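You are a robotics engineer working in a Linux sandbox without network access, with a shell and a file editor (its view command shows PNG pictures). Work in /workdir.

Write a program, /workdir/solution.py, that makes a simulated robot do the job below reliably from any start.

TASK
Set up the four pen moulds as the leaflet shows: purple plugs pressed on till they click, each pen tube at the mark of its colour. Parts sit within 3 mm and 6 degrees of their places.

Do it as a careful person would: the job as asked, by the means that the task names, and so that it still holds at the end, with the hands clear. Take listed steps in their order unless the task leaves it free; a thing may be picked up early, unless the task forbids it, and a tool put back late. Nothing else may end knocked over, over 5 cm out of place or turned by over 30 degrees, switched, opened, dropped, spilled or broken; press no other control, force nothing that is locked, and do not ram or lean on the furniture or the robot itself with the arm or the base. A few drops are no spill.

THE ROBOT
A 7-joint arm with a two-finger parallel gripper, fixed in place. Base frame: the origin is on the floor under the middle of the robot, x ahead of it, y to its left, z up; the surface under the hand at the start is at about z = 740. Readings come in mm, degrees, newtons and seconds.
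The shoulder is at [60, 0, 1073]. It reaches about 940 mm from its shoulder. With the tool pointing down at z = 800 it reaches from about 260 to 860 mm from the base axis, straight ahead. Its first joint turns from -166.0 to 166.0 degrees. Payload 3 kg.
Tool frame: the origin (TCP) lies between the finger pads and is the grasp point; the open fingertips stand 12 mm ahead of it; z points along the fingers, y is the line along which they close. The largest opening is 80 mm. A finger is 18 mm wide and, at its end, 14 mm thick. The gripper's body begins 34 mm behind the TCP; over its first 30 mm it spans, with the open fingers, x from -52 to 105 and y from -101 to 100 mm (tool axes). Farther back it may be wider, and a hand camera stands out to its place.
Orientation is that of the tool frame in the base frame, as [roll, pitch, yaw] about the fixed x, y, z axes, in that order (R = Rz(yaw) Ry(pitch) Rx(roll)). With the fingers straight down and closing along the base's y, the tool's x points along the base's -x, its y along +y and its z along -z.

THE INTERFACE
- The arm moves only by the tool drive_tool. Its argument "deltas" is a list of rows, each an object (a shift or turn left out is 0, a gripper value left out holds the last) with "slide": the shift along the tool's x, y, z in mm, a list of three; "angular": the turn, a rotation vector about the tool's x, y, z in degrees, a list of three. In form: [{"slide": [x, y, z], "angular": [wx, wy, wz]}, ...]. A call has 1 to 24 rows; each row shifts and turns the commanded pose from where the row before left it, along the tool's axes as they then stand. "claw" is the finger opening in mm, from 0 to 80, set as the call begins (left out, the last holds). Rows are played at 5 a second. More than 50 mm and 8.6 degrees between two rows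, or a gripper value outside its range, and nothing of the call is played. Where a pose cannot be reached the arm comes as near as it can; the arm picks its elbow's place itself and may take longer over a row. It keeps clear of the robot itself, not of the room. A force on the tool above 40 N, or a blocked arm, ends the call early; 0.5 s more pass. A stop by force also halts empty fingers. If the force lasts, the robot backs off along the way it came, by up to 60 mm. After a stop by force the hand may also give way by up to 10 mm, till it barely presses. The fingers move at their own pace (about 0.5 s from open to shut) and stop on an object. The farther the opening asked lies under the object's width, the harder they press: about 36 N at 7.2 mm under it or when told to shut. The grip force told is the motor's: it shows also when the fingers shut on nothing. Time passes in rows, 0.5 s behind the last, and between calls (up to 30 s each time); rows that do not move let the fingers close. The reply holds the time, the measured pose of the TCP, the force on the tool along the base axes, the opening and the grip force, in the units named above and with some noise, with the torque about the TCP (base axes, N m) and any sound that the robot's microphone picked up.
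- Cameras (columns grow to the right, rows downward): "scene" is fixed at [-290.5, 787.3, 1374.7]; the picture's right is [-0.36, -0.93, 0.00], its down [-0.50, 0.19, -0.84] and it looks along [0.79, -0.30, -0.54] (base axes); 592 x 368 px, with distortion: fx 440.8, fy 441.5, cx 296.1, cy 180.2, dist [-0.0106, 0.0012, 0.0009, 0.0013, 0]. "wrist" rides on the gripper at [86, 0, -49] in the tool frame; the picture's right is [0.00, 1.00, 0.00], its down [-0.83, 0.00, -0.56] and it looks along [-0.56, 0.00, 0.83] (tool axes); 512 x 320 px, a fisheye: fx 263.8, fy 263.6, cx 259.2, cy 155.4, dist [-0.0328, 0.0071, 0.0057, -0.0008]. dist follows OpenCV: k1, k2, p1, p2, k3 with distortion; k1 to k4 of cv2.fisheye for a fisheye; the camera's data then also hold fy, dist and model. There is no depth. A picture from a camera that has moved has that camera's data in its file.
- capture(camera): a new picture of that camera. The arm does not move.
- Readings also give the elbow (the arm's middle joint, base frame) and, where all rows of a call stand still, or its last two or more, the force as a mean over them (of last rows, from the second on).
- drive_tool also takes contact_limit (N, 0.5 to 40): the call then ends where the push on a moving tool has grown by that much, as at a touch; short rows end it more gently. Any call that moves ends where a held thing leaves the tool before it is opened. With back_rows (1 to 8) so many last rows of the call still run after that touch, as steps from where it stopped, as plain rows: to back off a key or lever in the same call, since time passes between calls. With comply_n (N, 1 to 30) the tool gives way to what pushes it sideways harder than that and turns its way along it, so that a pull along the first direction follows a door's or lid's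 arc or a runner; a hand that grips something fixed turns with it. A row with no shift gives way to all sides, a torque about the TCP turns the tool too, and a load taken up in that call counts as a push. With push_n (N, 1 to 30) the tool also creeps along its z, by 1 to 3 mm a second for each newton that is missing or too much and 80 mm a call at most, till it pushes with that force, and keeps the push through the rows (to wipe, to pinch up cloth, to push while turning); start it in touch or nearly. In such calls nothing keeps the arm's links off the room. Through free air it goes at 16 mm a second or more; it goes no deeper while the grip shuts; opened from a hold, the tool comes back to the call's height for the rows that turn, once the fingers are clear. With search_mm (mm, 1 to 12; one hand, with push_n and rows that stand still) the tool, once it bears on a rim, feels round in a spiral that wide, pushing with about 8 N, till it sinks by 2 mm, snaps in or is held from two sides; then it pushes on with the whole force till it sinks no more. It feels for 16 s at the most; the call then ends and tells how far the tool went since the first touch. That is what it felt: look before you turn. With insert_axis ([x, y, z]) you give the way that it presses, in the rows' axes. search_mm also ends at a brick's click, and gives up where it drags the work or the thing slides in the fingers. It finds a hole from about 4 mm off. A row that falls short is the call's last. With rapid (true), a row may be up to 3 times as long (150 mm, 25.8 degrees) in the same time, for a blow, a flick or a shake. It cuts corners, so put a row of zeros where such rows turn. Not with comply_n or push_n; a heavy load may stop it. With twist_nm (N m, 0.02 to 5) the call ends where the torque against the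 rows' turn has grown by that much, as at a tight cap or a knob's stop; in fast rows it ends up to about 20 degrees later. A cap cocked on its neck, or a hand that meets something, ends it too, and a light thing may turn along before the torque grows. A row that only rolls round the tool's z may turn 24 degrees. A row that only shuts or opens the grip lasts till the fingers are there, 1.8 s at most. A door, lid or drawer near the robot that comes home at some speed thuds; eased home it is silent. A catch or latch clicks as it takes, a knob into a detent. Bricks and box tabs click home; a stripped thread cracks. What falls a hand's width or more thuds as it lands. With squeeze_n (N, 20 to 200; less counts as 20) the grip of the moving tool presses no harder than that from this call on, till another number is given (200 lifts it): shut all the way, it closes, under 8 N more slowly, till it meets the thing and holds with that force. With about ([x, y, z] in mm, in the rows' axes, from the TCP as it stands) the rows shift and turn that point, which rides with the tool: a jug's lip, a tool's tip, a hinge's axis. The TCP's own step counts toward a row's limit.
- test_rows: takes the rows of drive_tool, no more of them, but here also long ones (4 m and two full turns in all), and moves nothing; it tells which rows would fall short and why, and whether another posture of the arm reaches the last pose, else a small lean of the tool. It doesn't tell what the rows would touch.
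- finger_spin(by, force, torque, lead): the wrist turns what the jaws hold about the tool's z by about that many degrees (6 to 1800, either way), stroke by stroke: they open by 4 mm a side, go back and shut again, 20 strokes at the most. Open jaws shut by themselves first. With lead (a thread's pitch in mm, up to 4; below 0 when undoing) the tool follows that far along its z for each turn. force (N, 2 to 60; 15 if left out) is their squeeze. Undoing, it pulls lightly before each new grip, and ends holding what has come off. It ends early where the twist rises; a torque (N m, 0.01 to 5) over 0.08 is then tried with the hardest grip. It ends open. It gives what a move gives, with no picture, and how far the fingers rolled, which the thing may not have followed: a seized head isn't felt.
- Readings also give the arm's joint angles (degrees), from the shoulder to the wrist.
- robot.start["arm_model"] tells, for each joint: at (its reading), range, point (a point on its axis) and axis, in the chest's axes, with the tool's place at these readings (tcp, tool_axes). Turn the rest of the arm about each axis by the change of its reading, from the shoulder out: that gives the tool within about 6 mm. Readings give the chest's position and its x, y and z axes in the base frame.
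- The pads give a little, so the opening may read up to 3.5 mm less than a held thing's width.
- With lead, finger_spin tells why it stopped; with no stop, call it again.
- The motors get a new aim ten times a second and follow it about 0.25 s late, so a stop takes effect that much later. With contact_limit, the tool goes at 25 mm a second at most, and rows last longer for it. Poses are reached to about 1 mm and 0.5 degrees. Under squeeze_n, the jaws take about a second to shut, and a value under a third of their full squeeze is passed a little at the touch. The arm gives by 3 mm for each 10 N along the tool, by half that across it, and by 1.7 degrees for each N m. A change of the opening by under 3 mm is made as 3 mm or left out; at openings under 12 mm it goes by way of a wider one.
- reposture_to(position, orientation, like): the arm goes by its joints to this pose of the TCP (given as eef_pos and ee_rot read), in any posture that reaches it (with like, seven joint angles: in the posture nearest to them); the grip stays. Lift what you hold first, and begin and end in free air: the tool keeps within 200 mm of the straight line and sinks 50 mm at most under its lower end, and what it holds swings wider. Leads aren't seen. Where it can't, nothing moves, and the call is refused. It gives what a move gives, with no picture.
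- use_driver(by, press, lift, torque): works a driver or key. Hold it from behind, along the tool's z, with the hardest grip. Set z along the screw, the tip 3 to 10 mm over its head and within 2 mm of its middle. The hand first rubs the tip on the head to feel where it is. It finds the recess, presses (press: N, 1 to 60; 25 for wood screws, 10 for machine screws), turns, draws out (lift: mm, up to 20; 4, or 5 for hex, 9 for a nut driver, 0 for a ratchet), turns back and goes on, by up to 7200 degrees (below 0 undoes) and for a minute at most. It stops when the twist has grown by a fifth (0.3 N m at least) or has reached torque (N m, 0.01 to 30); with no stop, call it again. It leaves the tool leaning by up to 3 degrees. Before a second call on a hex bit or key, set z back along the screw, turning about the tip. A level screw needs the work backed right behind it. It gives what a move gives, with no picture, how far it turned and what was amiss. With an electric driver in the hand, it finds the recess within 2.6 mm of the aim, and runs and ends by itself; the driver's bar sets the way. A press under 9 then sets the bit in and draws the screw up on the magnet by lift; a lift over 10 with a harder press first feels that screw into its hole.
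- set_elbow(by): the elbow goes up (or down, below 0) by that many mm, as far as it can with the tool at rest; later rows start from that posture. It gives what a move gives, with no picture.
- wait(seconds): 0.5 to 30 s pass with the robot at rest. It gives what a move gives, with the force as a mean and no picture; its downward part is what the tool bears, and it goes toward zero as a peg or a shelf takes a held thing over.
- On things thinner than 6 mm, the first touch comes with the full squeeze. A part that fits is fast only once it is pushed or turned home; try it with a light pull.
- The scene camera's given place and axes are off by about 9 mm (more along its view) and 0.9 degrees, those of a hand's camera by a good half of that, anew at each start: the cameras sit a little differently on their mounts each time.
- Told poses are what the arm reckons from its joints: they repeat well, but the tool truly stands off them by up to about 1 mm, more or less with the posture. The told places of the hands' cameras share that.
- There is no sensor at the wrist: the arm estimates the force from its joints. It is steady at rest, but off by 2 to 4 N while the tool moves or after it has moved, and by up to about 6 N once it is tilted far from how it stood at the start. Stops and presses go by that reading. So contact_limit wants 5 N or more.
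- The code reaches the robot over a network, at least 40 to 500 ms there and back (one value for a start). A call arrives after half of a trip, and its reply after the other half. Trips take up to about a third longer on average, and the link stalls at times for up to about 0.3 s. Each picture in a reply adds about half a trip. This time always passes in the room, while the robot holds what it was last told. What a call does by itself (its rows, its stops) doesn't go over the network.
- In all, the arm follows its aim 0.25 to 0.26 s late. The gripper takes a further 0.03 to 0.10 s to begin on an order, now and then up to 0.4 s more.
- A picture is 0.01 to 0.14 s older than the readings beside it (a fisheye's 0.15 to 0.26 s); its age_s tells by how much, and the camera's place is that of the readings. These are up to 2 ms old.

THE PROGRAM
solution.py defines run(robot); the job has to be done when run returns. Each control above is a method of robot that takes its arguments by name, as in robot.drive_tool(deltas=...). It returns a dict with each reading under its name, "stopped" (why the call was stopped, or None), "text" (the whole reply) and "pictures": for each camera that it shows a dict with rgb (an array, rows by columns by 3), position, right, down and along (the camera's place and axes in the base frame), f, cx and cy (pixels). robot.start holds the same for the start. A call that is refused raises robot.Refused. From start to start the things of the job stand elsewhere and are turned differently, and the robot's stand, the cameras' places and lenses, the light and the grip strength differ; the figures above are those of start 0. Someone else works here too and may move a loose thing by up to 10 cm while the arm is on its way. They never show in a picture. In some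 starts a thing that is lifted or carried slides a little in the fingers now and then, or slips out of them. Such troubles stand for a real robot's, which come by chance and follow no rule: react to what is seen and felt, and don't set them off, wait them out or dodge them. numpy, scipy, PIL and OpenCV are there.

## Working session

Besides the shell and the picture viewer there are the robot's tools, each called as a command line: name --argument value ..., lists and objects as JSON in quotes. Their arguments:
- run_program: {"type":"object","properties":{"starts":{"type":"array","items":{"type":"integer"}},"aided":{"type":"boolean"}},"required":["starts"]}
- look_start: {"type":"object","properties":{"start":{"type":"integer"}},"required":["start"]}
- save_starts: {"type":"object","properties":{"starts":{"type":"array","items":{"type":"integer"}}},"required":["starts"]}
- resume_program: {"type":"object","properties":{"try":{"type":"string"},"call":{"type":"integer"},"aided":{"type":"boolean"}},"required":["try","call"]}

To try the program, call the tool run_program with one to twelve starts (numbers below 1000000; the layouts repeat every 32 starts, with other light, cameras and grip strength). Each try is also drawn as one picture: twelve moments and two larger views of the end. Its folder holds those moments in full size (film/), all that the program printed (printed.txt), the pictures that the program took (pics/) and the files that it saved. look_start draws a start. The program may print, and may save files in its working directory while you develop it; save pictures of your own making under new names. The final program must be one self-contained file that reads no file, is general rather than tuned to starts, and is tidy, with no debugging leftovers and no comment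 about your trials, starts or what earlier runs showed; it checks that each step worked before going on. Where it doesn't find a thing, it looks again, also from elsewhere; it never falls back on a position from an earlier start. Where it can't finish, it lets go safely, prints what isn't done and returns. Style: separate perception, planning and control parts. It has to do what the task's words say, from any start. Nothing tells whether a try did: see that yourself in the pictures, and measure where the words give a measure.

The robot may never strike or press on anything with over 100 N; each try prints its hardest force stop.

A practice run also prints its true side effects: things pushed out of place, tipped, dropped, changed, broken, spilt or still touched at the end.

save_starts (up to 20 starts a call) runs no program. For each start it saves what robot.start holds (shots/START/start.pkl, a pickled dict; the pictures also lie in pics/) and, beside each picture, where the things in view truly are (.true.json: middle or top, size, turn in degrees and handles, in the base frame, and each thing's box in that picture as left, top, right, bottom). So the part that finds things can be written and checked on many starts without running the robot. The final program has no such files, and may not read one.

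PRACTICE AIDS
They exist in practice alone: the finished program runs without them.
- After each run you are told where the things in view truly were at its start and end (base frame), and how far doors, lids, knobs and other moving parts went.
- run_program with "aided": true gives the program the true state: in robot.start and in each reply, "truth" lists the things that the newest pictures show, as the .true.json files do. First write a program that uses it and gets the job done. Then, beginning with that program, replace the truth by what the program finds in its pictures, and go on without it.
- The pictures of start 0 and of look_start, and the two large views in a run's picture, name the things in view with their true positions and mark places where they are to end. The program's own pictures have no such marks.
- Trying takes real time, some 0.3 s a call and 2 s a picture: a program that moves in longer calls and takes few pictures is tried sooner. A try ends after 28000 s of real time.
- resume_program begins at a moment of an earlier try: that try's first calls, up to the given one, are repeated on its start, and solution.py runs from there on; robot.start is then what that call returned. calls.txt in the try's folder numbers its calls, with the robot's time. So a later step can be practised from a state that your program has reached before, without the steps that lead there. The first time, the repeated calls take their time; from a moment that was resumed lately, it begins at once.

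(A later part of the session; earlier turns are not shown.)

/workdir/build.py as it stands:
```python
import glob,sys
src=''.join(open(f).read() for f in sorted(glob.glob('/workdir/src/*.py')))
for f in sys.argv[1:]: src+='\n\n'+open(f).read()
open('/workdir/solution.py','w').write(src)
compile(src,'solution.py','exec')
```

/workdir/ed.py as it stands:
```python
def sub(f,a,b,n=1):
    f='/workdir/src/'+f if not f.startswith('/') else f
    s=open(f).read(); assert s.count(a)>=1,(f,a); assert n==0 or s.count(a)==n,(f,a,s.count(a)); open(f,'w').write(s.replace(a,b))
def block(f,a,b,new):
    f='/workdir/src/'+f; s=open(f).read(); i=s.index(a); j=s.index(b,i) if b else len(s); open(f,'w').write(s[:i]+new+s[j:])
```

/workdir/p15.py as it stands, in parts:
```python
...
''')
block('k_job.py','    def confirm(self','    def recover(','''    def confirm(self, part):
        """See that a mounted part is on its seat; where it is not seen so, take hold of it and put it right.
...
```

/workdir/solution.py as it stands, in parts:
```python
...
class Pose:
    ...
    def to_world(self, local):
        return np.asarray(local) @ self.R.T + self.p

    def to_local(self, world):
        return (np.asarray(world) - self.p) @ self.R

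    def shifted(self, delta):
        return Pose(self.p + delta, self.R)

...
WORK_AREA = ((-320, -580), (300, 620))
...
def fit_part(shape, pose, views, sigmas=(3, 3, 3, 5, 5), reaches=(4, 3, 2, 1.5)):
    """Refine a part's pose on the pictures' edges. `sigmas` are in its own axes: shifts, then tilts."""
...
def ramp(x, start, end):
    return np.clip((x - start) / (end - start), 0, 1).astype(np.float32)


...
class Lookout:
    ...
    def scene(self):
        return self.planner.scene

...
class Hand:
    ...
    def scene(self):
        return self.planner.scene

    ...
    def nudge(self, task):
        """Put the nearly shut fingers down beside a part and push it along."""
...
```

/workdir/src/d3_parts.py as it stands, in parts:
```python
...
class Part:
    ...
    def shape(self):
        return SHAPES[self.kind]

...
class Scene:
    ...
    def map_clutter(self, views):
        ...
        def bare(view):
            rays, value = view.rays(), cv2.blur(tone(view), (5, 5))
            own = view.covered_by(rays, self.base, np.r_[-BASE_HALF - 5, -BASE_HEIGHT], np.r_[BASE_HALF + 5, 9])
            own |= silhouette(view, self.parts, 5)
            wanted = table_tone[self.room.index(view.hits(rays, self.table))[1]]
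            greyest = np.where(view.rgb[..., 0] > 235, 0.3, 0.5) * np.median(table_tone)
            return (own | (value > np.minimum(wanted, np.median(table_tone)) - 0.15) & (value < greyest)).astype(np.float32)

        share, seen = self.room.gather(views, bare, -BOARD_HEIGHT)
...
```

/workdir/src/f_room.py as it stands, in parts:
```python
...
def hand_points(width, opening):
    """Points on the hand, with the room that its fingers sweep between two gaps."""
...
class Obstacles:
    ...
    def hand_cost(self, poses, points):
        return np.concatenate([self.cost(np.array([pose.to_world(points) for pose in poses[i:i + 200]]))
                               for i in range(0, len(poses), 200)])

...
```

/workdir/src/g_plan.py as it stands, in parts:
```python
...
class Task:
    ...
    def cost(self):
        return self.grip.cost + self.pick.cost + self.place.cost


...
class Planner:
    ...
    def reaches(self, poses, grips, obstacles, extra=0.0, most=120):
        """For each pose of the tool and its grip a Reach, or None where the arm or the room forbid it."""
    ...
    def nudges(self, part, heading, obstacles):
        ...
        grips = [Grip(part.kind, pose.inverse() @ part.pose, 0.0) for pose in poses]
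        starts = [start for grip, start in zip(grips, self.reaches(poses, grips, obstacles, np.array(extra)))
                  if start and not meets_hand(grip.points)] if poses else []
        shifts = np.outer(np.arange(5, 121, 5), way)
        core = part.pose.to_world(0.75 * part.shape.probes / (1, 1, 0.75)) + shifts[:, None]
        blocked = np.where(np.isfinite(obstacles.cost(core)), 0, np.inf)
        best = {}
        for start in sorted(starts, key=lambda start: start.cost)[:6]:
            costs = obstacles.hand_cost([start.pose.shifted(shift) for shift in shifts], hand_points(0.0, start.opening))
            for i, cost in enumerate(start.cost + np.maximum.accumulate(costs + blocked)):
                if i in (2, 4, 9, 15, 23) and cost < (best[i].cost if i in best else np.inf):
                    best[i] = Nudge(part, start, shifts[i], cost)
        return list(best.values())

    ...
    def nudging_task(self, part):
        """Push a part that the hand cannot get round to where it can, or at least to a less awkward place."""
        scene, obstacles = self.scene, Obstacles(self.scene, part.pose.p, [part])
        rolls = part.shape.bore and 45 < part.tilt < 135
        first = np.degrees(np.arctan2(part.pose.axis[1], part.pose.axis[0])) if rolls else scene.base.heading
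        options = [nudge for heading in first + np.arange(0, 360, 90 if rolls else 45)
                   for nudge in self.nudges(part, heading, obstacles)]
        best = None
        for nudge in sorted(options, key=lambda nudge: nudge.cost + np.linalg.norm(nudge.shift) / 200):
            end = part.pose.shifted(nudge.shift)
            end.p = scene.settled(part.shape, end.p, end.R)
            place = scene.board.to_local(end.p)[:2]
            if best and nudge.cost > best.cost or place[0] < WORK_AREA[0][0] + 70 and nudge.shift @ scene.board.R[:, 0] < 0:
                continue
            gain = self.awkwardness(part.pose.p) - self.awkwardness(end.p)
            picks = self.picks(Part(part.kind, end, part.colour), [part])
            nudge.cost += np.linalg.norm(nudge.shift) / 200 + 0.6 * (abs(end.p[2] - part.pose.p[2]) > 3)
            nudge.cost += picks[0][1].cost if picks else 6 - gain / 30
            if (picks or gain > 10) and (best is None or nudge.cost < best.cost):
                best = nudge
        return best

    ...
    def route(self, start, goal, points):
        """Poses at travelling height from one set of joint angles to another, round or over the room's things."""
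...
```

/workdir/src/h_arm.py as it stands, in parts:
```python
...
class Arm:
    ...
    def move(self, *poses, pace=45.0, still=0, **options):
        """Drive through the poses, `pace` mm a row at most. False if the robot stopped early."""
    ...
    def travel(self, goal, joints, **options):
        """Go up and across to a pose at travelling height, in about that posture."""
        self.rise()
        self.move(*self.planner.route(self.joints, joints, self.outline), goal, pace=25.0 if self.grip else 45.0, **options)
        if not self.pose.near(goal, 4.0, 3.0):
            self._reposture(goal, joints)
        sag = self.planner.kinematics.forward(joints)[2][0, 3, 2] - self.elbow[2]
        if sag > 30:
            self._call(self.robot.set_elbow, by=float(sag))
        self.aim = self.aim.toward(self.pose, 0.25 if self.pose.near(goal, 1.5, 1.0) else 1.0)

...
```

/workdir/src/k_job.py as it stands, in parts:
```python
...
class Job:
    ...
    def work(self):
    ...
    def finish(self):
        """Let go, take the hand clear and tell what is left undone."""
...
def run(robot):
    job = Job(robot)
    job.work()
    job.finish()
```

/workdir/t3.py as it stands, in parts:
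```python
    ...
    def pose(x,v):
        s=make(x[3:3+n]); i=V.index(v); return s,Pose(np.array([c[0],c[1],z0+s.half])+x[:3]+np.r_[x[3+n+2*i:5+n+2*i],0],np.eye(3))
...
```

View /workdir/v/a.png

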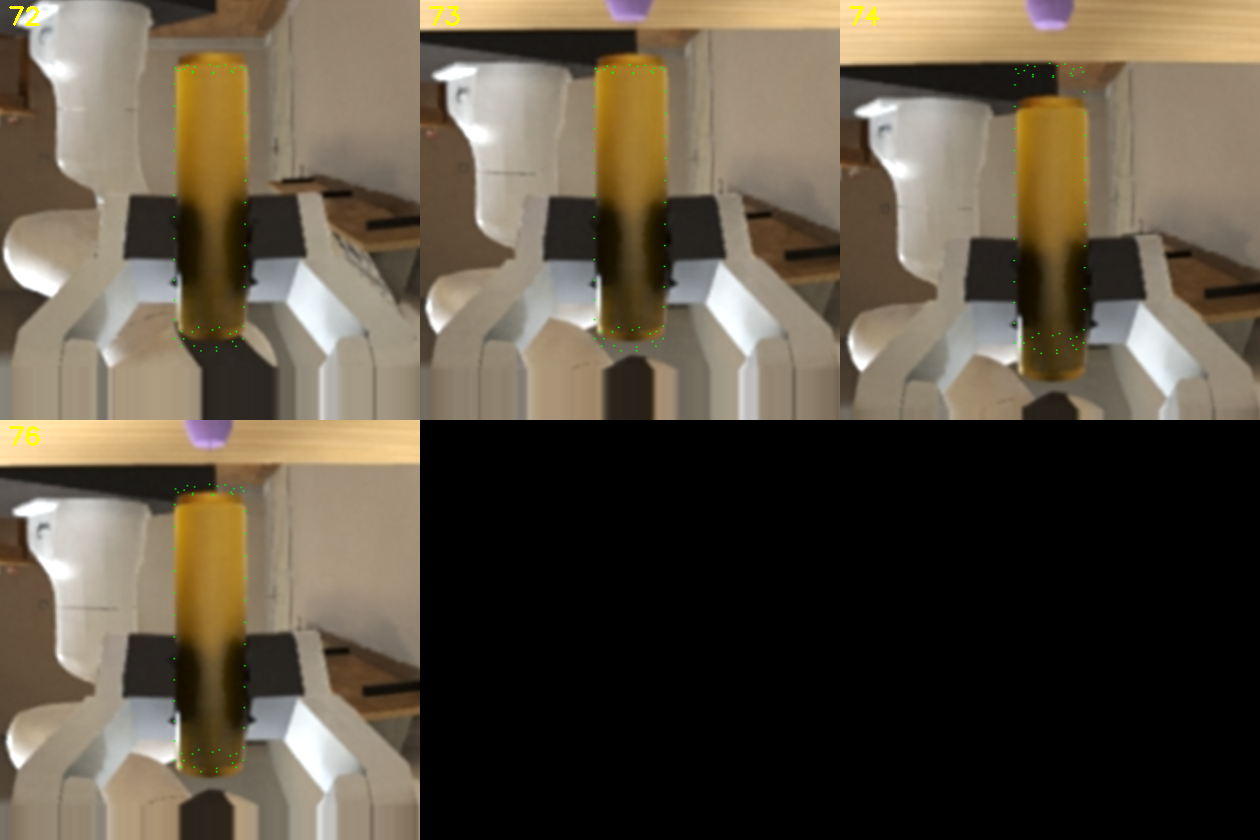

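```bash
cd /workdir; sed -n '1,8p;114,400p' src/d3_parts.py
```

```text
# ======================================================================================================
# Perception: the loose parts
# ======================================================================================================

@dataclass(eq=False)
class Part:
        points = middles[..., None, :] + (shape.feelers - slack * unit(shape.feelers)) @ R.T
        ground = self.ground(points)
        raised = ground > points[..., 2].min(-1, keepdims=True) + 4
        return np.where(raised, points[..., 2] - ground, np.inf).min(-1)

    def pin(self, station):
        """The foot of a station's pin, with the base's axes."""
        return self.base.nudged(np.array([STATION_X[station], PIN_Y, 0, 0, 0, 0]))

    def seat(self, kind, station):
        """Where a part belongs at a station."""
        return self.pin(station).shifted((SEAT[kind] + SHAPES[kind].half) * self.base.axis)

    def move_base(self, base):
        for part in self.mounted():
            part.pose = base @ self.base.inverse() @ part.pose
        self.base = base

    def loose(self):
        return [part for part in self.parts if part.station is None]

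    def mounted(self):
        return [part for part in self.parts if part.station is not None]

    def stack(self, station):
        return {part.kind: part for part in self.parts if part.station == station}

    def layers(self):
        """How many of the leaflet's steps are done at all four stations."""
        return min(len(self.stack(station)) for station in range(4))

    def evidence(self, view):
        """Per pixel and layer, how much it looks like that sort of part, and whether that can be told."""
        if "evidence" not in view.cache:
            view.cache["evidence"] = self._evidence(view)
        return view.cache["evidence"]

    def _evidence(self, view):
        rays, eye = view.rays(), view.camera.p

        def hit(z):
            return view.hits(rays, self.board.p[2] + z)

        marks = view.covered_by(rays, self.base, (-BASE_HALF[0], -BASE_HALF[1], -1),
                                (BASE_HALF[0], MARK_Y + MARK_HALF[1] + 2, 1))
        on_base = view.covered_by(rays, self.base, np.r_[-BASE_HALF - 2, -BASE_HEIGHT], np.r_[BASE_HALF + 2, 1])
        free = (view.clear > 0) & (paints(view).max(2) < 0.3) & ~on_base
        for z in (0, FIXTURE_HEIGHT / 2, FIXTURE_HEIGHT):
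            free &= ~self.fixtures[self.grid.index(hit(z))]
        on_board = view.covered_by(rays, self.board, np.r_[-BOARD_HALF, -BOARD_HEIGHT], np.r_[BOARD_HALF, 0])
        spot = self.board.to_local(hit(-BOARD_HEIGHT))[..., :2]
        red, blue = view.chroma()
        light = np.log(view.rgb.mean(2) + 4)
        pale = free & ~on_board & (blue - red > -0.25) & (light > np.median(light[free]) + 0.15)
        patches, count = ndimage.label(ndimage.binary_opening(pale, iterations=2))
        footprint = ((hit(0) - eye) ** 2).sum(2) / view.focal.prod()
        clutter = (np.r_[0, ndimage.sum(footprint, patches, np.arange(count) + 1)] > 7000)[patches]
        on_table = ~on_board & (spot > WORK_AREA[0]).all(2) & (spot < WORK_AREA[1]).all(2)
        clutter = ndimage.binary_dilation(clutter, iterations=4)
        on_table &= ~clutter
        over_table = ndimage.binary_erosion(on_table & ~on_base, iterations=2)
        on_board, on_table = (ndimage.binary_erosion(mask & free, iterations=2) for mask in (on_board, on_table))

        zoom = np.clip(280 / (eye[2] - self.table), 1, 2.2)
        lighter = light - ground_value(light, on_board, 0.08, zoom)
        greyer = ramp(blue - red - ground_value(blue - red, on_table, 0.06, zoom), 0.12, 0.3)
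        paler = light - ground_value(light, on_table & (greyer < 0.1), 0.15, zoom)
        neutral = ramp(np.abs(blue - red), 0.3, 0.18)
        white = np.where(on_board, ramp(lighter, 0.55, 0.9) * neutral, on_table * greyer * ramp(paler, 0.15, 0.4))
        near = int(16 * view.focal[0] / (eye[2] - self.table + 60)) | 1
        by_white = cv2.dilate(cv2.blur(white, (3, 3)), cv2.getStructuringElement(cv2.MORPH_ELLIPSE, (near, near)))
        stopper = np.maximum(white, 0.8 * by_white * np.where(on_board, ramp(lighter, 0.25, 0.6), on_table * greyer))
        sleeve = np.where(on_board, ramp(lighter, 0.04, 0.28) * ramp(lighter, 1.2, 0.8) * neutral,
                          on_table * greyer * ramp(paler, 0.6, 0.3))
        coloured = paints(view).copy()      # the wood's warm light dulls the green and blue tubes
        dull = np.dstack([ramp(red, 0.05, -0.15) * ramp(blue, -0.1, -0.25), ramp(blue, -0.1, 0.08) * ramp(red, 0.16, 0.08)])
        coloured[..., 2:4] = np.maximum(coloured[..., 2:4], dull * (over_table * ramp(paler, -0.15, -0.4))[..., None])
        known = np.dstack([view.clear * ~marks] * 4 + [view.clear] + [on_board | on_table | clutter] * 2)
        known = known.astype(np.float32)
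        return np.dstack([coloured, stopper, sleeve]).astype(np.float32) * known, known


def ground_value(value, mask, tolerance, zoom):
    """The slowly changing value of the ground inside `mask`, unmoved by things that rise above it."""
    weight = mask.astype(np.float32)
    for sigma in (12, 7, 5, 5):
        total, share = (cv2.GaussianBlur(cv2.resize(image.astype(np.float32), None, fx=0.25, fy=0.25,
                                                    interpolation=cv2.INTER_AREA), (0, 0), sigma * zoom)
                        for image in (weight * value, weight))
        ground = cv2.resize(total / (share + 1e-6), value.shape[::-1])
        rise = (value - ground) / tolerance
        weight = mask / (1 + np.where(rise > 0, rise, rise / 3) ** 2) ** 2
    return ground


def ridges(view, height):
    """How much each pixel lies on a thin bright line, such as a clear sleeve's rim at that height."""
    if "ridges" not in view.cache:
        width = int(np.clip(5.5 * view.focal[0] / max(view.camera.p[2] - height, 1) + 1, 5, 15)) | 1
        lines = cv2.morphologyEx(np.log(view.rgb[..., 2] + 4), cv2.MORPH_TOPHAT,
                                 cv2.getStructuringElement(cv2.MORPH_ELLIPSE, (width, width)))
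        view.cache["ridges"] = ramp(lines, 0.03, 0.18)
    return view.cache["ridges"]


class Finder:
    """Searches a set of pictures for one sort of part; what other parts cover is left out."""

    def __init__(self, scene, views, kind, layer, others):
        self.scene, self.views, self.shape, self.kind = scene, views, SHAPES[kind], kind
        self.images = {view: np.dstack([image[..., layer] for image in scene.evidence(view)]) for view in views}
        for view, image in self.images.items():
            image[silhouette(view, [part for part in others if self.shape.clear or not part.shape.clear])] = 0

    def scores(self, middles, axes):
        """For many poses, how well the evidence fills the outline and ends there: 1 is perfect."""
        shape = self.shape
        heights = np.linspace(-0.8, 0.8, 4) * shape.half
        widths = np.array([shape.radius_at(np.linspace(z - 3, z + 3, 5)).max() + 3.5 for z in heights])
        total, weight = np.zeros(len(middles)), np.zeros(len(middles))
        for view, image in self.images.items():
            trust = view.trust(middles)
            use = np.flatnonzero((trust > 0.15) & view.sees(middles))
            if not len(use):
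                continue
            middle, axis = middles[use, None], axes[use, None]
            sight = unit(middle - view.camera.p)
            across = unit(np.cross(axis, sight) + 1e-6)
            third = np.cross(across, axis)
            inside = middle + shape.probes[:, :1] * across + shape.probes[:, 1:2] * third + shape.probes[:, 2:] * axis
            beside = [middle + heights[:, None] * axis + side * widths[:, None] * across for side in (-1, 1)]
            ends = [middle + side * (shape.half * axis + (3.5 + radius * np.abs((axis * sight).sum(2, keepdims=True)))
                                     * np.cross(sight, across))
                    for side, radius in ((-1, shape.radii[0]), (1, shape.radii[-1]))]
            values = view.sample(image, view.project(np.concatenate([inside, *beside, *ends, *ends], 1)))
            if self.kind == "tube":
                values[:, :len(shape.probes)] *= self._through_wall((axis * sight).sum(2), (third * sight).sum(2))
            fill, rim = values[:, :len(shape.probes)].mean(1), values[:, len(shape.probes):].mean(1)
            total[use] += trust[use] * (fill[:, 0] - fill[:, 1] * 0.8 * rim[:, 0] / (rim[:, 1] + 0.1))
            weight[use] += trust[use] * fill[:, 1]
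        return total / (weight + 0.25 * min(len(self.views) / 4, 1))

    def _through_wall(self, along, aslant):
        """Which probes are seen through a tube's painted wall, and not through its bare end."""
        x, y, z = self.shape.probes.T
        at_end = y - (self.shape.half + z * np.sign(along)) * aslant / (np.abs(along) + 1e-6)
        return (np.hypot(x, at_end) > self.shape.radius + 1)[..., None]

    def score(self, pose):
        return float(self.scores(pose.p[None], pose.axis[None])[0])

    def guesses(self, area, count):
        """The likeliest resting poses in an area of the board's frame, apart from each other."""
        scene, shape = self.scene, self.shape
        grid = Grid(scene.board, *area, 3.0)
        levels = np.linspace(-8, 0.8 * shape.length, 7)
        seen = np.array([grid.gather(self.views, self.images.get, z)[0] for z in levels])
        seen = seen[..., 0] / (seen[..., 1] + 0.15)
        found = []
        for tilt in RESTING_TILTS[self.kind] + LEANING_TILTS[self.kind]:
            rise = abs(np.cos(np.radians(tilt))) * shape.length + np.sin(np.radians(tilt)) * 1.6 * shape.radius
            likely = ndimage.gaussian_filter(seen[levels < max(rise - 6, 3)].mean(0), 0.45 * shape.radius / grid.cell)
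            peaks = ndimage.maximum_filter(likely, int(shape.length / grid.cell))
            rank = np.where((likely > 0.1) & (likely > 0.6 * peaks), likely / (peaks + 0.3), 0).ravel()
            headings = np.arange(0, 180 if tilt == 90 else 360, 15.0) if 0 < tilt < 180 else [0]
            cells = np.argsort(-rank)[:min(np.count_nonzero(rank), 2400 * count // len(headings))]
            spots = grid.points().reshape(-1, 3)[cells]
            for heading in headings:
                R = turn(heading * UP) @ turn([0, tilt, 0])
                middles = scene.settled(shape, spots, R)
                middles = middles[scene.over_step(shape, middles, R, 2.5) > -3]
                if tilt in LEANING_TILTS[self.kind]:
                    middles = middles[scene.over_step(shape, middles, R) < 4]
                axes = np.tile(R[:, 2], (len(middles), 1))
                prior = 1.1 if tilt == 0 else 1.0 if tilt in RESTING_TILTS[self.kind] else 0.9
                found.append((prior * self.scores(middles, axes), middles, axes))
        scores, middles, axes = (np.concatenate(column) for column in zip(*found))
        best, crowd, twins = [], np.zeros(len(scores)), np.zeros(len(scores))
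        while len(best) < 4 * count and len(scores) and scores.max() > 0.12:
            top = scores.argmax()
            best.append(Pose(middles[top], frame_along(axes[top])))
            apart, alike = np.linalg.norm(middles - middles[top], axis=1), axes @ axes[top]
            crowd += apart < 0.6 * shape.length
            twins += (apart < 0.6 * shape.length) & (np.abs(axes[:, 2] - axes[top, 2]) < 0.01)
            same = (apart < 1.2 * shape.radius) & ((np.abs(alike) if shape.bore else alike) > 0.9)
            scores[same | (crowd >= 4) | (twins >= 2)] = 0
        return best

    def refine(self, pose, slack=3.0):
        """Fit a pose on the edges, and lay it flat or upright where it nearly is. Gives it with its score."""
        shape = self.shape
        views = [view for view in self.views if view.trust(pose.p) > 0.3 and view.sees(pose.p)]
        views = sorted(views, key=lambda view: -view.trust(pose.p))[:7]
        if not views:
            return pose, 0.0
        reaches = tuple(r * max(views[0].scale_at(pose.p), 1) ** 0.7 for r in (slack + 1, 3, 2, 1.5))
        pose, fit = fit_part(shape, pose, views, (slack,) * 3 + (2 * slack,) * 2, reaches)
        sight = unit(sum(view.trust(pose.p) * unit(pose.p - view.camera.p) for view in views))
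        found = [(pose, fit, 0.85 if abs(self.scene.over_step(shape, pose.p, pose.R)) < 4 else 0.6)]
        for resting in RESTING_TILTS[self.kind]:
            R = turn(np.degrees(np.arctan2(pose.axis[1], pose.axis[0])) * UP) @ turn([0, resting, 0])
            middle = self.scene.settled(shape, pose.p, R)
            if angle_between(pose.axis, R[:, 2]) < 9 and -12 < pose.p[2] - middle[2] < 3.5:
                middle = pose.p + sight * (middle[2] - pose.p[2]) / min(sight[2], -0.5)
                sigmas = (0.3, 2, 2, 3, 0) if 0 < resting < 180 else (2, 2, 0.3, 0, 0)
                found.append((*fit_part(shape, Pose(middle, R), views, sigmas, reaches[-3:]), 1 - 0.1 * (resting == 180)))
        return max(((pose, self.score(pose) * (0.4 + fit.support) * belief) for pose, fit, belief in found),
                   key=lambda item: item[1])


def rim_score(scene, views, pose):
    """How clearly a standing sleeve's upper rim shows, as a thin bright ring."""
    shape, total, weight = SHAPES["sleeve"], 0.0, 0.3
    top = pose.p + np.sign(pose.axis[2]) * shape.half * pose.axis
    angles = np.linspace(0, 2 * np.pi, 32, endpoint=False)
    ring = np.outer(np.cos(angles), pose.R[:, 0]) + np.outer(np.sin(angles), pose.R[:, 1])
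    rings = top + ((shape.radius + shape.bore) / 2 + np.array([0, -3.5, 3.5]))[:, None, None] * ring
    for view in views:
        share = view.trust(top) * view.sees(rings).all(0)
        on, within, around = view.sample(ridges(view, scene.board.p[2] + shape.length), view.project(rings))
        total, weight = total + (share * (on - (within + around) / 2)).mean(), weight + share.mean()
    return total / weight


class SleeveFinder(Finder):
    """A standing clear sleeve may show nothing but its upper rim."""

    def score(self, pose):
        return super().score(pose) + (rim_score(self.scene, self.views, pose) if abs(pose.axis[2]) > 0.95 else 0)

    def guesses(self, area, count):
        shape, grid = self.shape, Grid(self.scene.board, *area, 1.25)
        off = np.hypot(*np.mgrid[-16:17, -16:17]) * grid.cell - (shape.radius + shape.bore) / 2
        on, beside = np.exp(-(off / 1.2) ** 2), np.exp(-((np.abs(off) - 3.5) / 1.2) ** 2)
        top = self.scene.board.p[2] + shape.length
        lines = grid.gather(self.views, lambda view: ridges(view, top), shape.length)[0][..., 0]
        rings = cv2.filter2D(lines, -1, (on / on.sum() - beside / beside.sum()).astype(np.float32))
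        peaks = (rings == ndimage.maximum_filter(rings, 21)) & (rings > 0.08)
        middles = grid.points(shape.half)[peaks][np.argsort(-rings[peaks])[:count + 2]]
        return [Pose(p, np.eye(3)) for p in middles] + super().guesses(area, count)


def finder_for(scene, views, part, others):
    return (SleeveFinder if part.shape.clear else Finder)(scene, views, part.kind, part.layer, others)


def overlap(a, b):
    return b.shape.holds(b.pose.to_local(a.pose.to_world(a.shape.probes * (0.7, 0.7, 1))), -0.5).any()


def find_loose(scene, views, kind, colour, count, others, area=WORK_AREA):
    """Up to `count` loose parts of one sort, the surest first, that do not overlap `others`."""
    finder = finder_for(scene, views, Part(kind, None, colour), others)
    candidates = [Part(kind, pose, colour, None, score)
                  for pose, score in map(finder.refine, finder.guesses(area, count + 1))]
    found = []
    for part in sorted(candidates, key=lambda part: -part.score):
        if len(found) < count and part.score > LEAST_SCORE and not any(overlap(part, b) for b in others + found):
            found.append(part)
    return found


def find_all_loose(scene, views):
    """All parts that are not mounted yet, as far as the pictures show them."""
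    mounted, found = scene.mounted(), []
    for kind in ORDER:
        for colour in range(4) if kind == "tube" else [None]:
            count = (1 if kind == "tube" else 4) - sum(p.kind == kind and p.colour == colour for p in mounted)
            found += find_loose(scene, views, kind, colour, count, mounted + found) if count else []
    return found


def find_again(scene, views, part, reach=45.0):
    """A loose part's pose and score in new pictures, searched for around its last known place."""
    others = [other for other in scene.parts if other is not part]
    finder, middle = finder_for(scene, views, part, others), scene.board.to_local(part.pose.p)[:2]
    found = [finder.refine(pose) for pose in [part.pose] + finder.guesses((middle - reach, middle + reach), 2)]
    found = [(pose, score) for pose, score in found if not any(overlap(Part(part.kind, pose), b) for b in others)]
    return max(found, key=lambda item: item[1], default=(part.pose, 0.0))


def shows(scene, view, part, pose):
    """Whether one picture on its own shows a loose part at a pose, by its colour or by its edges."""
    finder = finder_for(scene, [view], part, [other for other in scene.parts if other is not part])
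    return finder.score(pose) + fit_part(part.shape, pose, [view], (0.5, 0.5, 0.5, 1, 1), (2, 1.5))[1].support > 0.6
```

```bash
cd /workdir; cat src/e_kin.py src/f_room.py; awk 'length>120{print FILENAME":"FNR": "length}' src/*.py; cat > unused.py <<'E'
import ast,glob,re,collections
src=''.join(open(f).read() for f in sorted(glob.glob('src/*.py')))
T=ast.parse(src); defs=[]
for n in ast.walk(T):
    if isinstance(n,(ast.FunctionDef,ast.ClassDef)): defs.append(n.name)
    if isinstance(n,ast.AnnAssign): defs.append(n.target.id)
    if isinstance(n,ast.Attribute) and isinstance(n.ctx,ast.Store): defs.append(n.attr)
for n in T.body:
    if isinstance(n,ast.Assign):
        for t in n.targets: defs+=[x.id for x in ast.walk(t) if isinstance(x,ast.Name)]
    if isinstance(n,(ast.Import,ast.ImportFrom)): defs+=[a.asname or a.name for a in n.names]
loads=collections.Counter([n.id for n in ast.walk(T) if isinstance(n,ast.Name) and isinstance(n.ctx,ast.Load)]+[n.attr for n in ast.walk(T) if isinstance(n,ast.Attribute) and isinstance(n.ctx,ast.Load)])
print('unused',sorted({d for d in defs if not loads[d] and not d.startswith('__')}))
for f in ast.walk(T):
    if isinstance(f,ast.FunctionDef):
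        L={n.id for n in ast.walk(f) if isinstance(n,ast.Name) and isinstance(n.ctx,ast.Load)}
        S={n.id for n in ast.walk(f) if isinstance(n,ast.Name) and isinstance(n.ctx,ast.Store)}|{a.arg for a in f.args.args}
        u=S-L-{'_','self'}
        if u: print(f.name,u)
E
python3 unused.py
```

```text
# ======================================================================================================
# Planning: the arm's kinematics
# ======================================================================================================

# Balls that cover the wrist and the forearm: their places along the sixth joint's axis and toward the elbow.
ARM_BALLS = np.array([(0, 0), (85, 0), (85, 60), (75, 130), (40, 200), (0, 260), (0, 330)], float)
ARM_RADII = np.array([58.0, 60.0, 48.0, 46.0, 60.0, 64.0, 70.0])


class Kinematics:
    """Forward and inverse kinematics for many poses at once, from the robot's own arm model."""

    ELBOW_STRAIGHT = 30.0

    def __init__(self, start):
        model = start["arm_model"]
        chest = Pose(np.array(start["chest position"], float), np.array(start["chest axes"], float).T)
        self.at = np.array(model["at"], float)
        self.points = chest.to_world(model["point"])
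        self.axes = unit(np.array(model["axis"]) @ chest.R.T)
        self.tool = Pose(chest.to_world(model["tcp"]),
                         Rotation.from_euler("xyz", start["ee_rot"], degrees=True).as_matrix())
        self.low, self.high = (np.array(model["range"], float) + (5, -5)).T
        self.low[3] = max(self.low[3], self.ELBOW_STRAIGHT)

    def forward(self, q):
        """TCP positions and axes, and each joint's point and axis, for rows of joint angles."""
        q = np.atleast_2d(q)
        R, t = np.tile(np.eye(3), (len(q), 1, 1)), np.zeros((len(q), 3))
        points, axes = [], []
        for i in range(7):
            points.append(R @ self.points[i] + t)
            axes.append(R @ self.axes[i])
            R = R @ turn((q[:, i] - self.at[i])[:, None] * self.axes[i])
            t = points[-1] - R @ self.points[i]
        return R @ self.tool.p + t, R @ self.tool.R, np.stack(points, 1), np.stack(axes, 1)

    def balls(self, q):
        """The middles of the arm's balls, for rows of joint angles."""
        _, _, pivots, axes = self.forward(q)
        return pivots[:, 5, None] + ARM_BALLS[:, :1] * axes[:, 5, None] - ARM_BALLS[:, 1:] * axes[:, 4, None]

    def solve(self, poses, seed=None, elbow_up=True):
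        """Joint angles for each pose, and whether they reach it."""
        p, R = np.array([pose.p for pose in poses]), np.array([pose.R for pose in poses])
        q = self._seed(p, R) if seed is None else np.array(np.broadcast_to(seed, (len(p), 7)))
        for step in range(40):
            tcp, axes, pivots, spins = self.forward(q)
            error = np.hstack([(p - tcp) / 300, np.radians(rotvec_of(R @ axes.transpose(0, 2, 1)))])
            J = np.concatenate([np.cross(spins, tcp[:, None] - pivots) / 300, spins], 2).transpose(0, 2, 1)
            room = np.minimum(q - self.low, self.high - q)
            ease = np.clip(room / 15, 0.05, 1)
            inverse = ease[:, :, None] * J.transpose(0, 2, 1) @ np.linalg.inv(
                (J * ease[:, None]) @ J.transpose(0, 2, 1) + 2e-3 * np.eye(6))
            wish = np.radians(np.clip(1 - room / 25, 0, 1) * np.sign((self.low + self.high) / 2 - q) * 4)
            wish[:, 2] -= 0.15 * np.radians(q[:, 2])
            wish *= elbow_up and step < 28
            move = np.degrees(wish + (inverse @ (error - (J @ wish[..., None])[..., 0])[..., None])[..., 0])
            q = np.clip(q + move / np.maximum(np.abs(move).max(1, keepdims=True) / 20, 1), self.low, self.high)
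        return q, np.linalg.norm(error, axis=1) < 0.004

    def strain(self, q):
        """A cost for joints that are near the ends of their ranges."""
        return 0.5 * (np.clip(1 - np.minimum(q - self.low, self.high - q) / 20, 0, 1) ** 2).sum(1)

    def _seed(self, p, R):
        bearing = np.degrees(np.arctan2(p[:, 1], p[:, 0]))
        upright = np.array([frame_along(-r[:, 2]).T @ r[:, 0] for r in R])
        heading = np.degrees(np.arctan2(-upright[:, 1], -upright[:, 0]))
        centre = (self.low[6] + self.high[6]) / 2
        q = np.tile([0.0, 25, 0, 110, 0, 45, 0], (len(p), 1))
        q[:, 0] = bearing
        q[:, 6] = np.clip((bearing - heading - centre + 180) % 360 - 180 + centre, self.low[6], self.high[6])
        return q


# ======================================================================================================
# Planning: room for the hand
# ======================================================================================================

def box_surface(low, high, spacing):
    sides = [np.linspace(a, b, int((b - a) / spacing) + 2) for a, b in zip(low, high)]
    points = np.array(list(itertools.product(*sides)))
    return points[(np.isclose(points, low) | np.isclose(points, high)).any(1)]


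HAND_BOXES = [((-23, -105, -62), (23, 105, -32)), ((-30, -105, -107), (30, 105, -62)),      # the body
              ((-55, -47, -86), (-27, 47, -43)),                                            # the box on its back
              ((73, -17, -79), (113, 17, -39)), ((28, -16, -97), (76, 16, -62)),            # the camera
              ((-47, -47, -260), (47, 47, -107)), ((-30, -98, -165), (30, -47, -110))]      # the last link
HAND_BODY = np.vstack([box_surface(low, high, 9.0 if high[2] > -100 else 16.0) for low, high in HAND_BOXES])
BALL = unit(box_surface((-1, -1, -1), (1, 1, 0.2), 0.6))


@functools.lru_cache(None)
def hand_points(width, opening):
    """Points on the hand, with the room that its fingers sweep between two gaps."""
    fingers = []
    for z in np.r_[np.arange(-32, 0, 4.0), np.arange(0, FINGERTIP + 1, 2.0)]:
        thick, half = np.interp(z, (-27, -10), (26, 14)), np.interp(z, (-27, -10), (11, FINGER_HALF))
        layer = box_surface((-half, width / 2, -1), (half, opening / 2 + thick, 1), 3.5 if z > -1 else 5.0)
        fingers.append(layer[layer[:, 2] == (1 if z == FINGERTIP else 0) if z > -1 else layer[:, 2] == 1])
        fingers[-1][:, 2] = z
    fingers = np.vstack(fingers)
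    return np.vstack([fingers, fingers * (1, -1, 1), HAND_BODY])


def meets_hand(points):
    """Whether any of the points, in the tool's frame, touches the hand's body."""
    return any(((points > np.array(low) - 2) & (points < np.array(high) + 2)).all(1).any() for low, high in HAND_BOXES)


class Obstacles:
    """Height maps of the scene, grown by several margins. A tighter fit costs more."""

    MARGINS = ((1.2, 1.5), (3.5, 0.5), (6.0, 0.15), (12.0, 0.0))

    def __init__(self, scene, around=None, skip=()):
        self.scene = scene
        if around is None:
            self.grid = scene.room
        else:
            middle = np.round(scene.board.to_local(around)[:2] / 1.25) * 1.25 + 0.625
            self.grid = Grid(scene.board, middle - 350, middle + 350, 1.25)
        cells = self.grid.points()
        ground = scene.ground(cells).astype(np.float32)
        things = np.where(scene.fixtures[scene.grid.index(cells)] & (ground < scene.board.p[2] + 1),
                          scene.board.p[2] + FIXTURE_HEIGHT, scene.clutter[scene.room.index(cells)]).astype(np.float32)
        solids = [(part.shape, part.pose) for part in scene.parts if part not in skip]
        solids += [(PIN, scene.pin(k).shifted(PIN.half * UP)) for k in range(4) if not scene.stack(k)]
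        self.parts = spatial.cKDTree(np.vstack([scene.base.p] + [pose.to_world(shape.feelers) for shape, pose in solids]))
        for shape, pose in solids:
            points = pose.to_world(shape.surface(1.2))
            np.maximum.at(things, self.grid.index(points), points[:, 2])
        self.maps, grown = [], 0
        for margin, _ in self.MARGINS:
            cells = max(int(np.ceil(margin / self.grid.cell)) - grown, 0)
            disc = cv2.getStructuringElement(cv2.MORPH_ELLIPSE, (2 * cells + 1,) * 2) if cells > 1 else np.ones((3, 3))
            if cells:
                ground, things, grown = cv2.dilate(ground, disc), cv2.dilate(things, disc), grown + cells
            self.maps.append(np.maximum(ground + 0.5, things + 0.7 * margin))

    def cost(self, points):
        """For each row of points, the cost of its tightest fit; infinite where it collides."""
        height, cells = points[..., 2], self.grid.index(points)
        cost = np.full(len(points), np.inf)
        for heights, (_, price) in zip(self.maps, self.MARGINS):
            cost[(height >= heights[cells]).all(1)] = price
        board = self.scene.board
        beyond = np.abs((points - board.p) @ board.R[:, 1]).max(1) > BOARD_HALF[1] + ELBOW_ROOM
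        return np.where(beyond, np.inf, cost)

    def hand_cost(self, poses, points):
        return np.concatenate([self.cost(np.array([pose.to_world(points) for pose in poses[i:i + 200]]))
                               for i in range(0, len(poses), 200)])

    def arm_room(self, balls):
        """How far the arm stays from the parts, for each row of its balls."""
        return (self.parts.query(balls)[0] - ARM_RADII).min(1)

    def arm_cost(self, balls):
        """The robot may hold its elbow a little otherwise than planned, so the arm wants more room than the hand."""
        room = self.arm_room(balls)
        skin = balls[:, :, None] + (ARM_RADII[:, None, None] + 8) * BALL
        return self.cost(skin.reshape(len(balls), -1, 3)) + np.where(room > 2, np.interp(room, (2, 20, 45), (2, 0.5, 0)), np.inf)
src/d3_parts.py:76: 124
src/d3_parts.py:189: 124
src/d3_parts.py:319: 122
src/f_room.py:57: 122
src/f_room.py:91: 129
src/g_plan.py:346: 121
src/g_plan.py:372: 124
src/h_arm.py:131: 124
unused ['run']
contour {'full'}
contour {'full'}
```

```bash
cd /workdir; cat > p16.py <<'E'
from ed import *
sub('d3_parts.py','''            return (own | (value > np.minimum(wanted, np.median(table_tone)) - 0.15) & (value < greyest)).astype(np.float32)
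''','''            warmest = np.minimum(wanted, np.median(table_tone)) - 0.15
            return (own | (value > warmest) & (value < greyest)).astype(np.float32)
''')
sub('d3_parts.py','''        dull = np.dstack([ramp(red, 0.05, -0.15) * ramp(blue, -0.1, -0.25), ramp(blue, -0.1, 0.08) * ramp(red, 0.16, 0.08)])
''','''        dull = np.dstack([ramp(red, 0.05, -0.15) * ramp(blue, -0.1, -0.25),
                          ramp(blue, -0.1, 0.08) * ramp(red, 0.16, 0.08)])
''')
sub('d3_parts.py','''                found.append((*fit_part(shape, Pose(middle, R), views, sigmas, reaches[-3:]), 1 - 0.1 * (resting == 180)))
''','''                belief = 0.9 if resting == 180 else 1.0
                found.append((*fit_part(shape, Pose(middle, R), views, sigmas, reaches[-3:]), belief))
''')
sub('f_room.py','''        self.parts = spatial.cKDTree(np.vstack([scene.base.p] + [pose.to_world(shape.feelers) for shape, pose in solids]))
''','''        feelers = [pose.to_world(shape.feelers) for shape, pose in solids]
        self.parts = spatial.cKDTree(np.vstack([scene.base.p] + feelers))
''')
sub('f_room.py','''        return self.cost(skin.reshape(len(balls), -1, 3)) + np.where(room > 2, np.interp(room, (2, 20, 45), (2, 0.5, 0)), np.inf)
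''','''        nearness = np.where(room > 2, np.interp(room, (2, 20, 45), (2, 0.5, 0)), np.inf)
        return self.cost(skin.reshape(len(balls), -1, 3)) + nearness
''')
sub('g_plan.py','''            costs = obstacles.hand_cost([start.pose.shifted(shift) for shift in shifts], hand_points(0.0, start.opening))
''','''            path = [start.pose.shifted(shift) for shift in shifts]
            costs = obstacles.hand_cost(path, hand_points(0.0, start.opening))
''')
sub('g_plan.py','''            place = scene.board.to_local(end.p)[:2]
            if best and nudge.cost > best.cost or place[0] < WORK_AREA[0][0] + 70 and nudge.shift @ scene.board.R[:, 0] < 0:
''','''            near_edge = scene.board.to_local(end.p)[0] < WORK_AREA[0][0] + 70
            if best and nudge.cost > best.cost or near_edge and nudge.shift @ scene.board.R[:, 0] < 0:
''')
sub('h_arm.py','''        self.move(*self.planner.route(self.joints, joints, self.outline), goal, pace=25.0 if self.grip else 45.0, **options)
''','''        route = self.planner.route(self.joints, joints, self.outline)
        self.move(*route, goal, pace=25.0 if self.grip else 45.0, **options)
''')
E
python3 p16.py; awk 'length>120{print FILENAME":"FNR": "length}' src/*.py; python3 build.py; wc solution.py; grep -n "print\|open(" solution.py; cp solution.py final_v1.py
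```

```text
  2355  14198 121409 solution.py
819:        footprint = ((hit(0) - eye) ** 2).sum(2) / view.focal.prod()
820:        clutter = (np.r_[0, ndimage.sum(footprint, patches, np.arange(count) + 1)] > 7000)[patches]
2279:                print(f"Setback: {trouble}.")
2349:        print("Not done: " + "; ".join(left) if left else "All four moulds are set up.")
```

```bash
cd /workdir; python3 - <<'E'
from ed import *
sub('k_job.py','''    job.work()
    job.finish()
''','''    try:
        job.work()
    except Exception as error:      # whatever has gone wrong, the hand still has to let go and come clear
        print(f"Stopped: {error}.")
    job.finish()
''')
E
python3 build.py; cp solution.py final_v1.py
```

```text
(no output)
```

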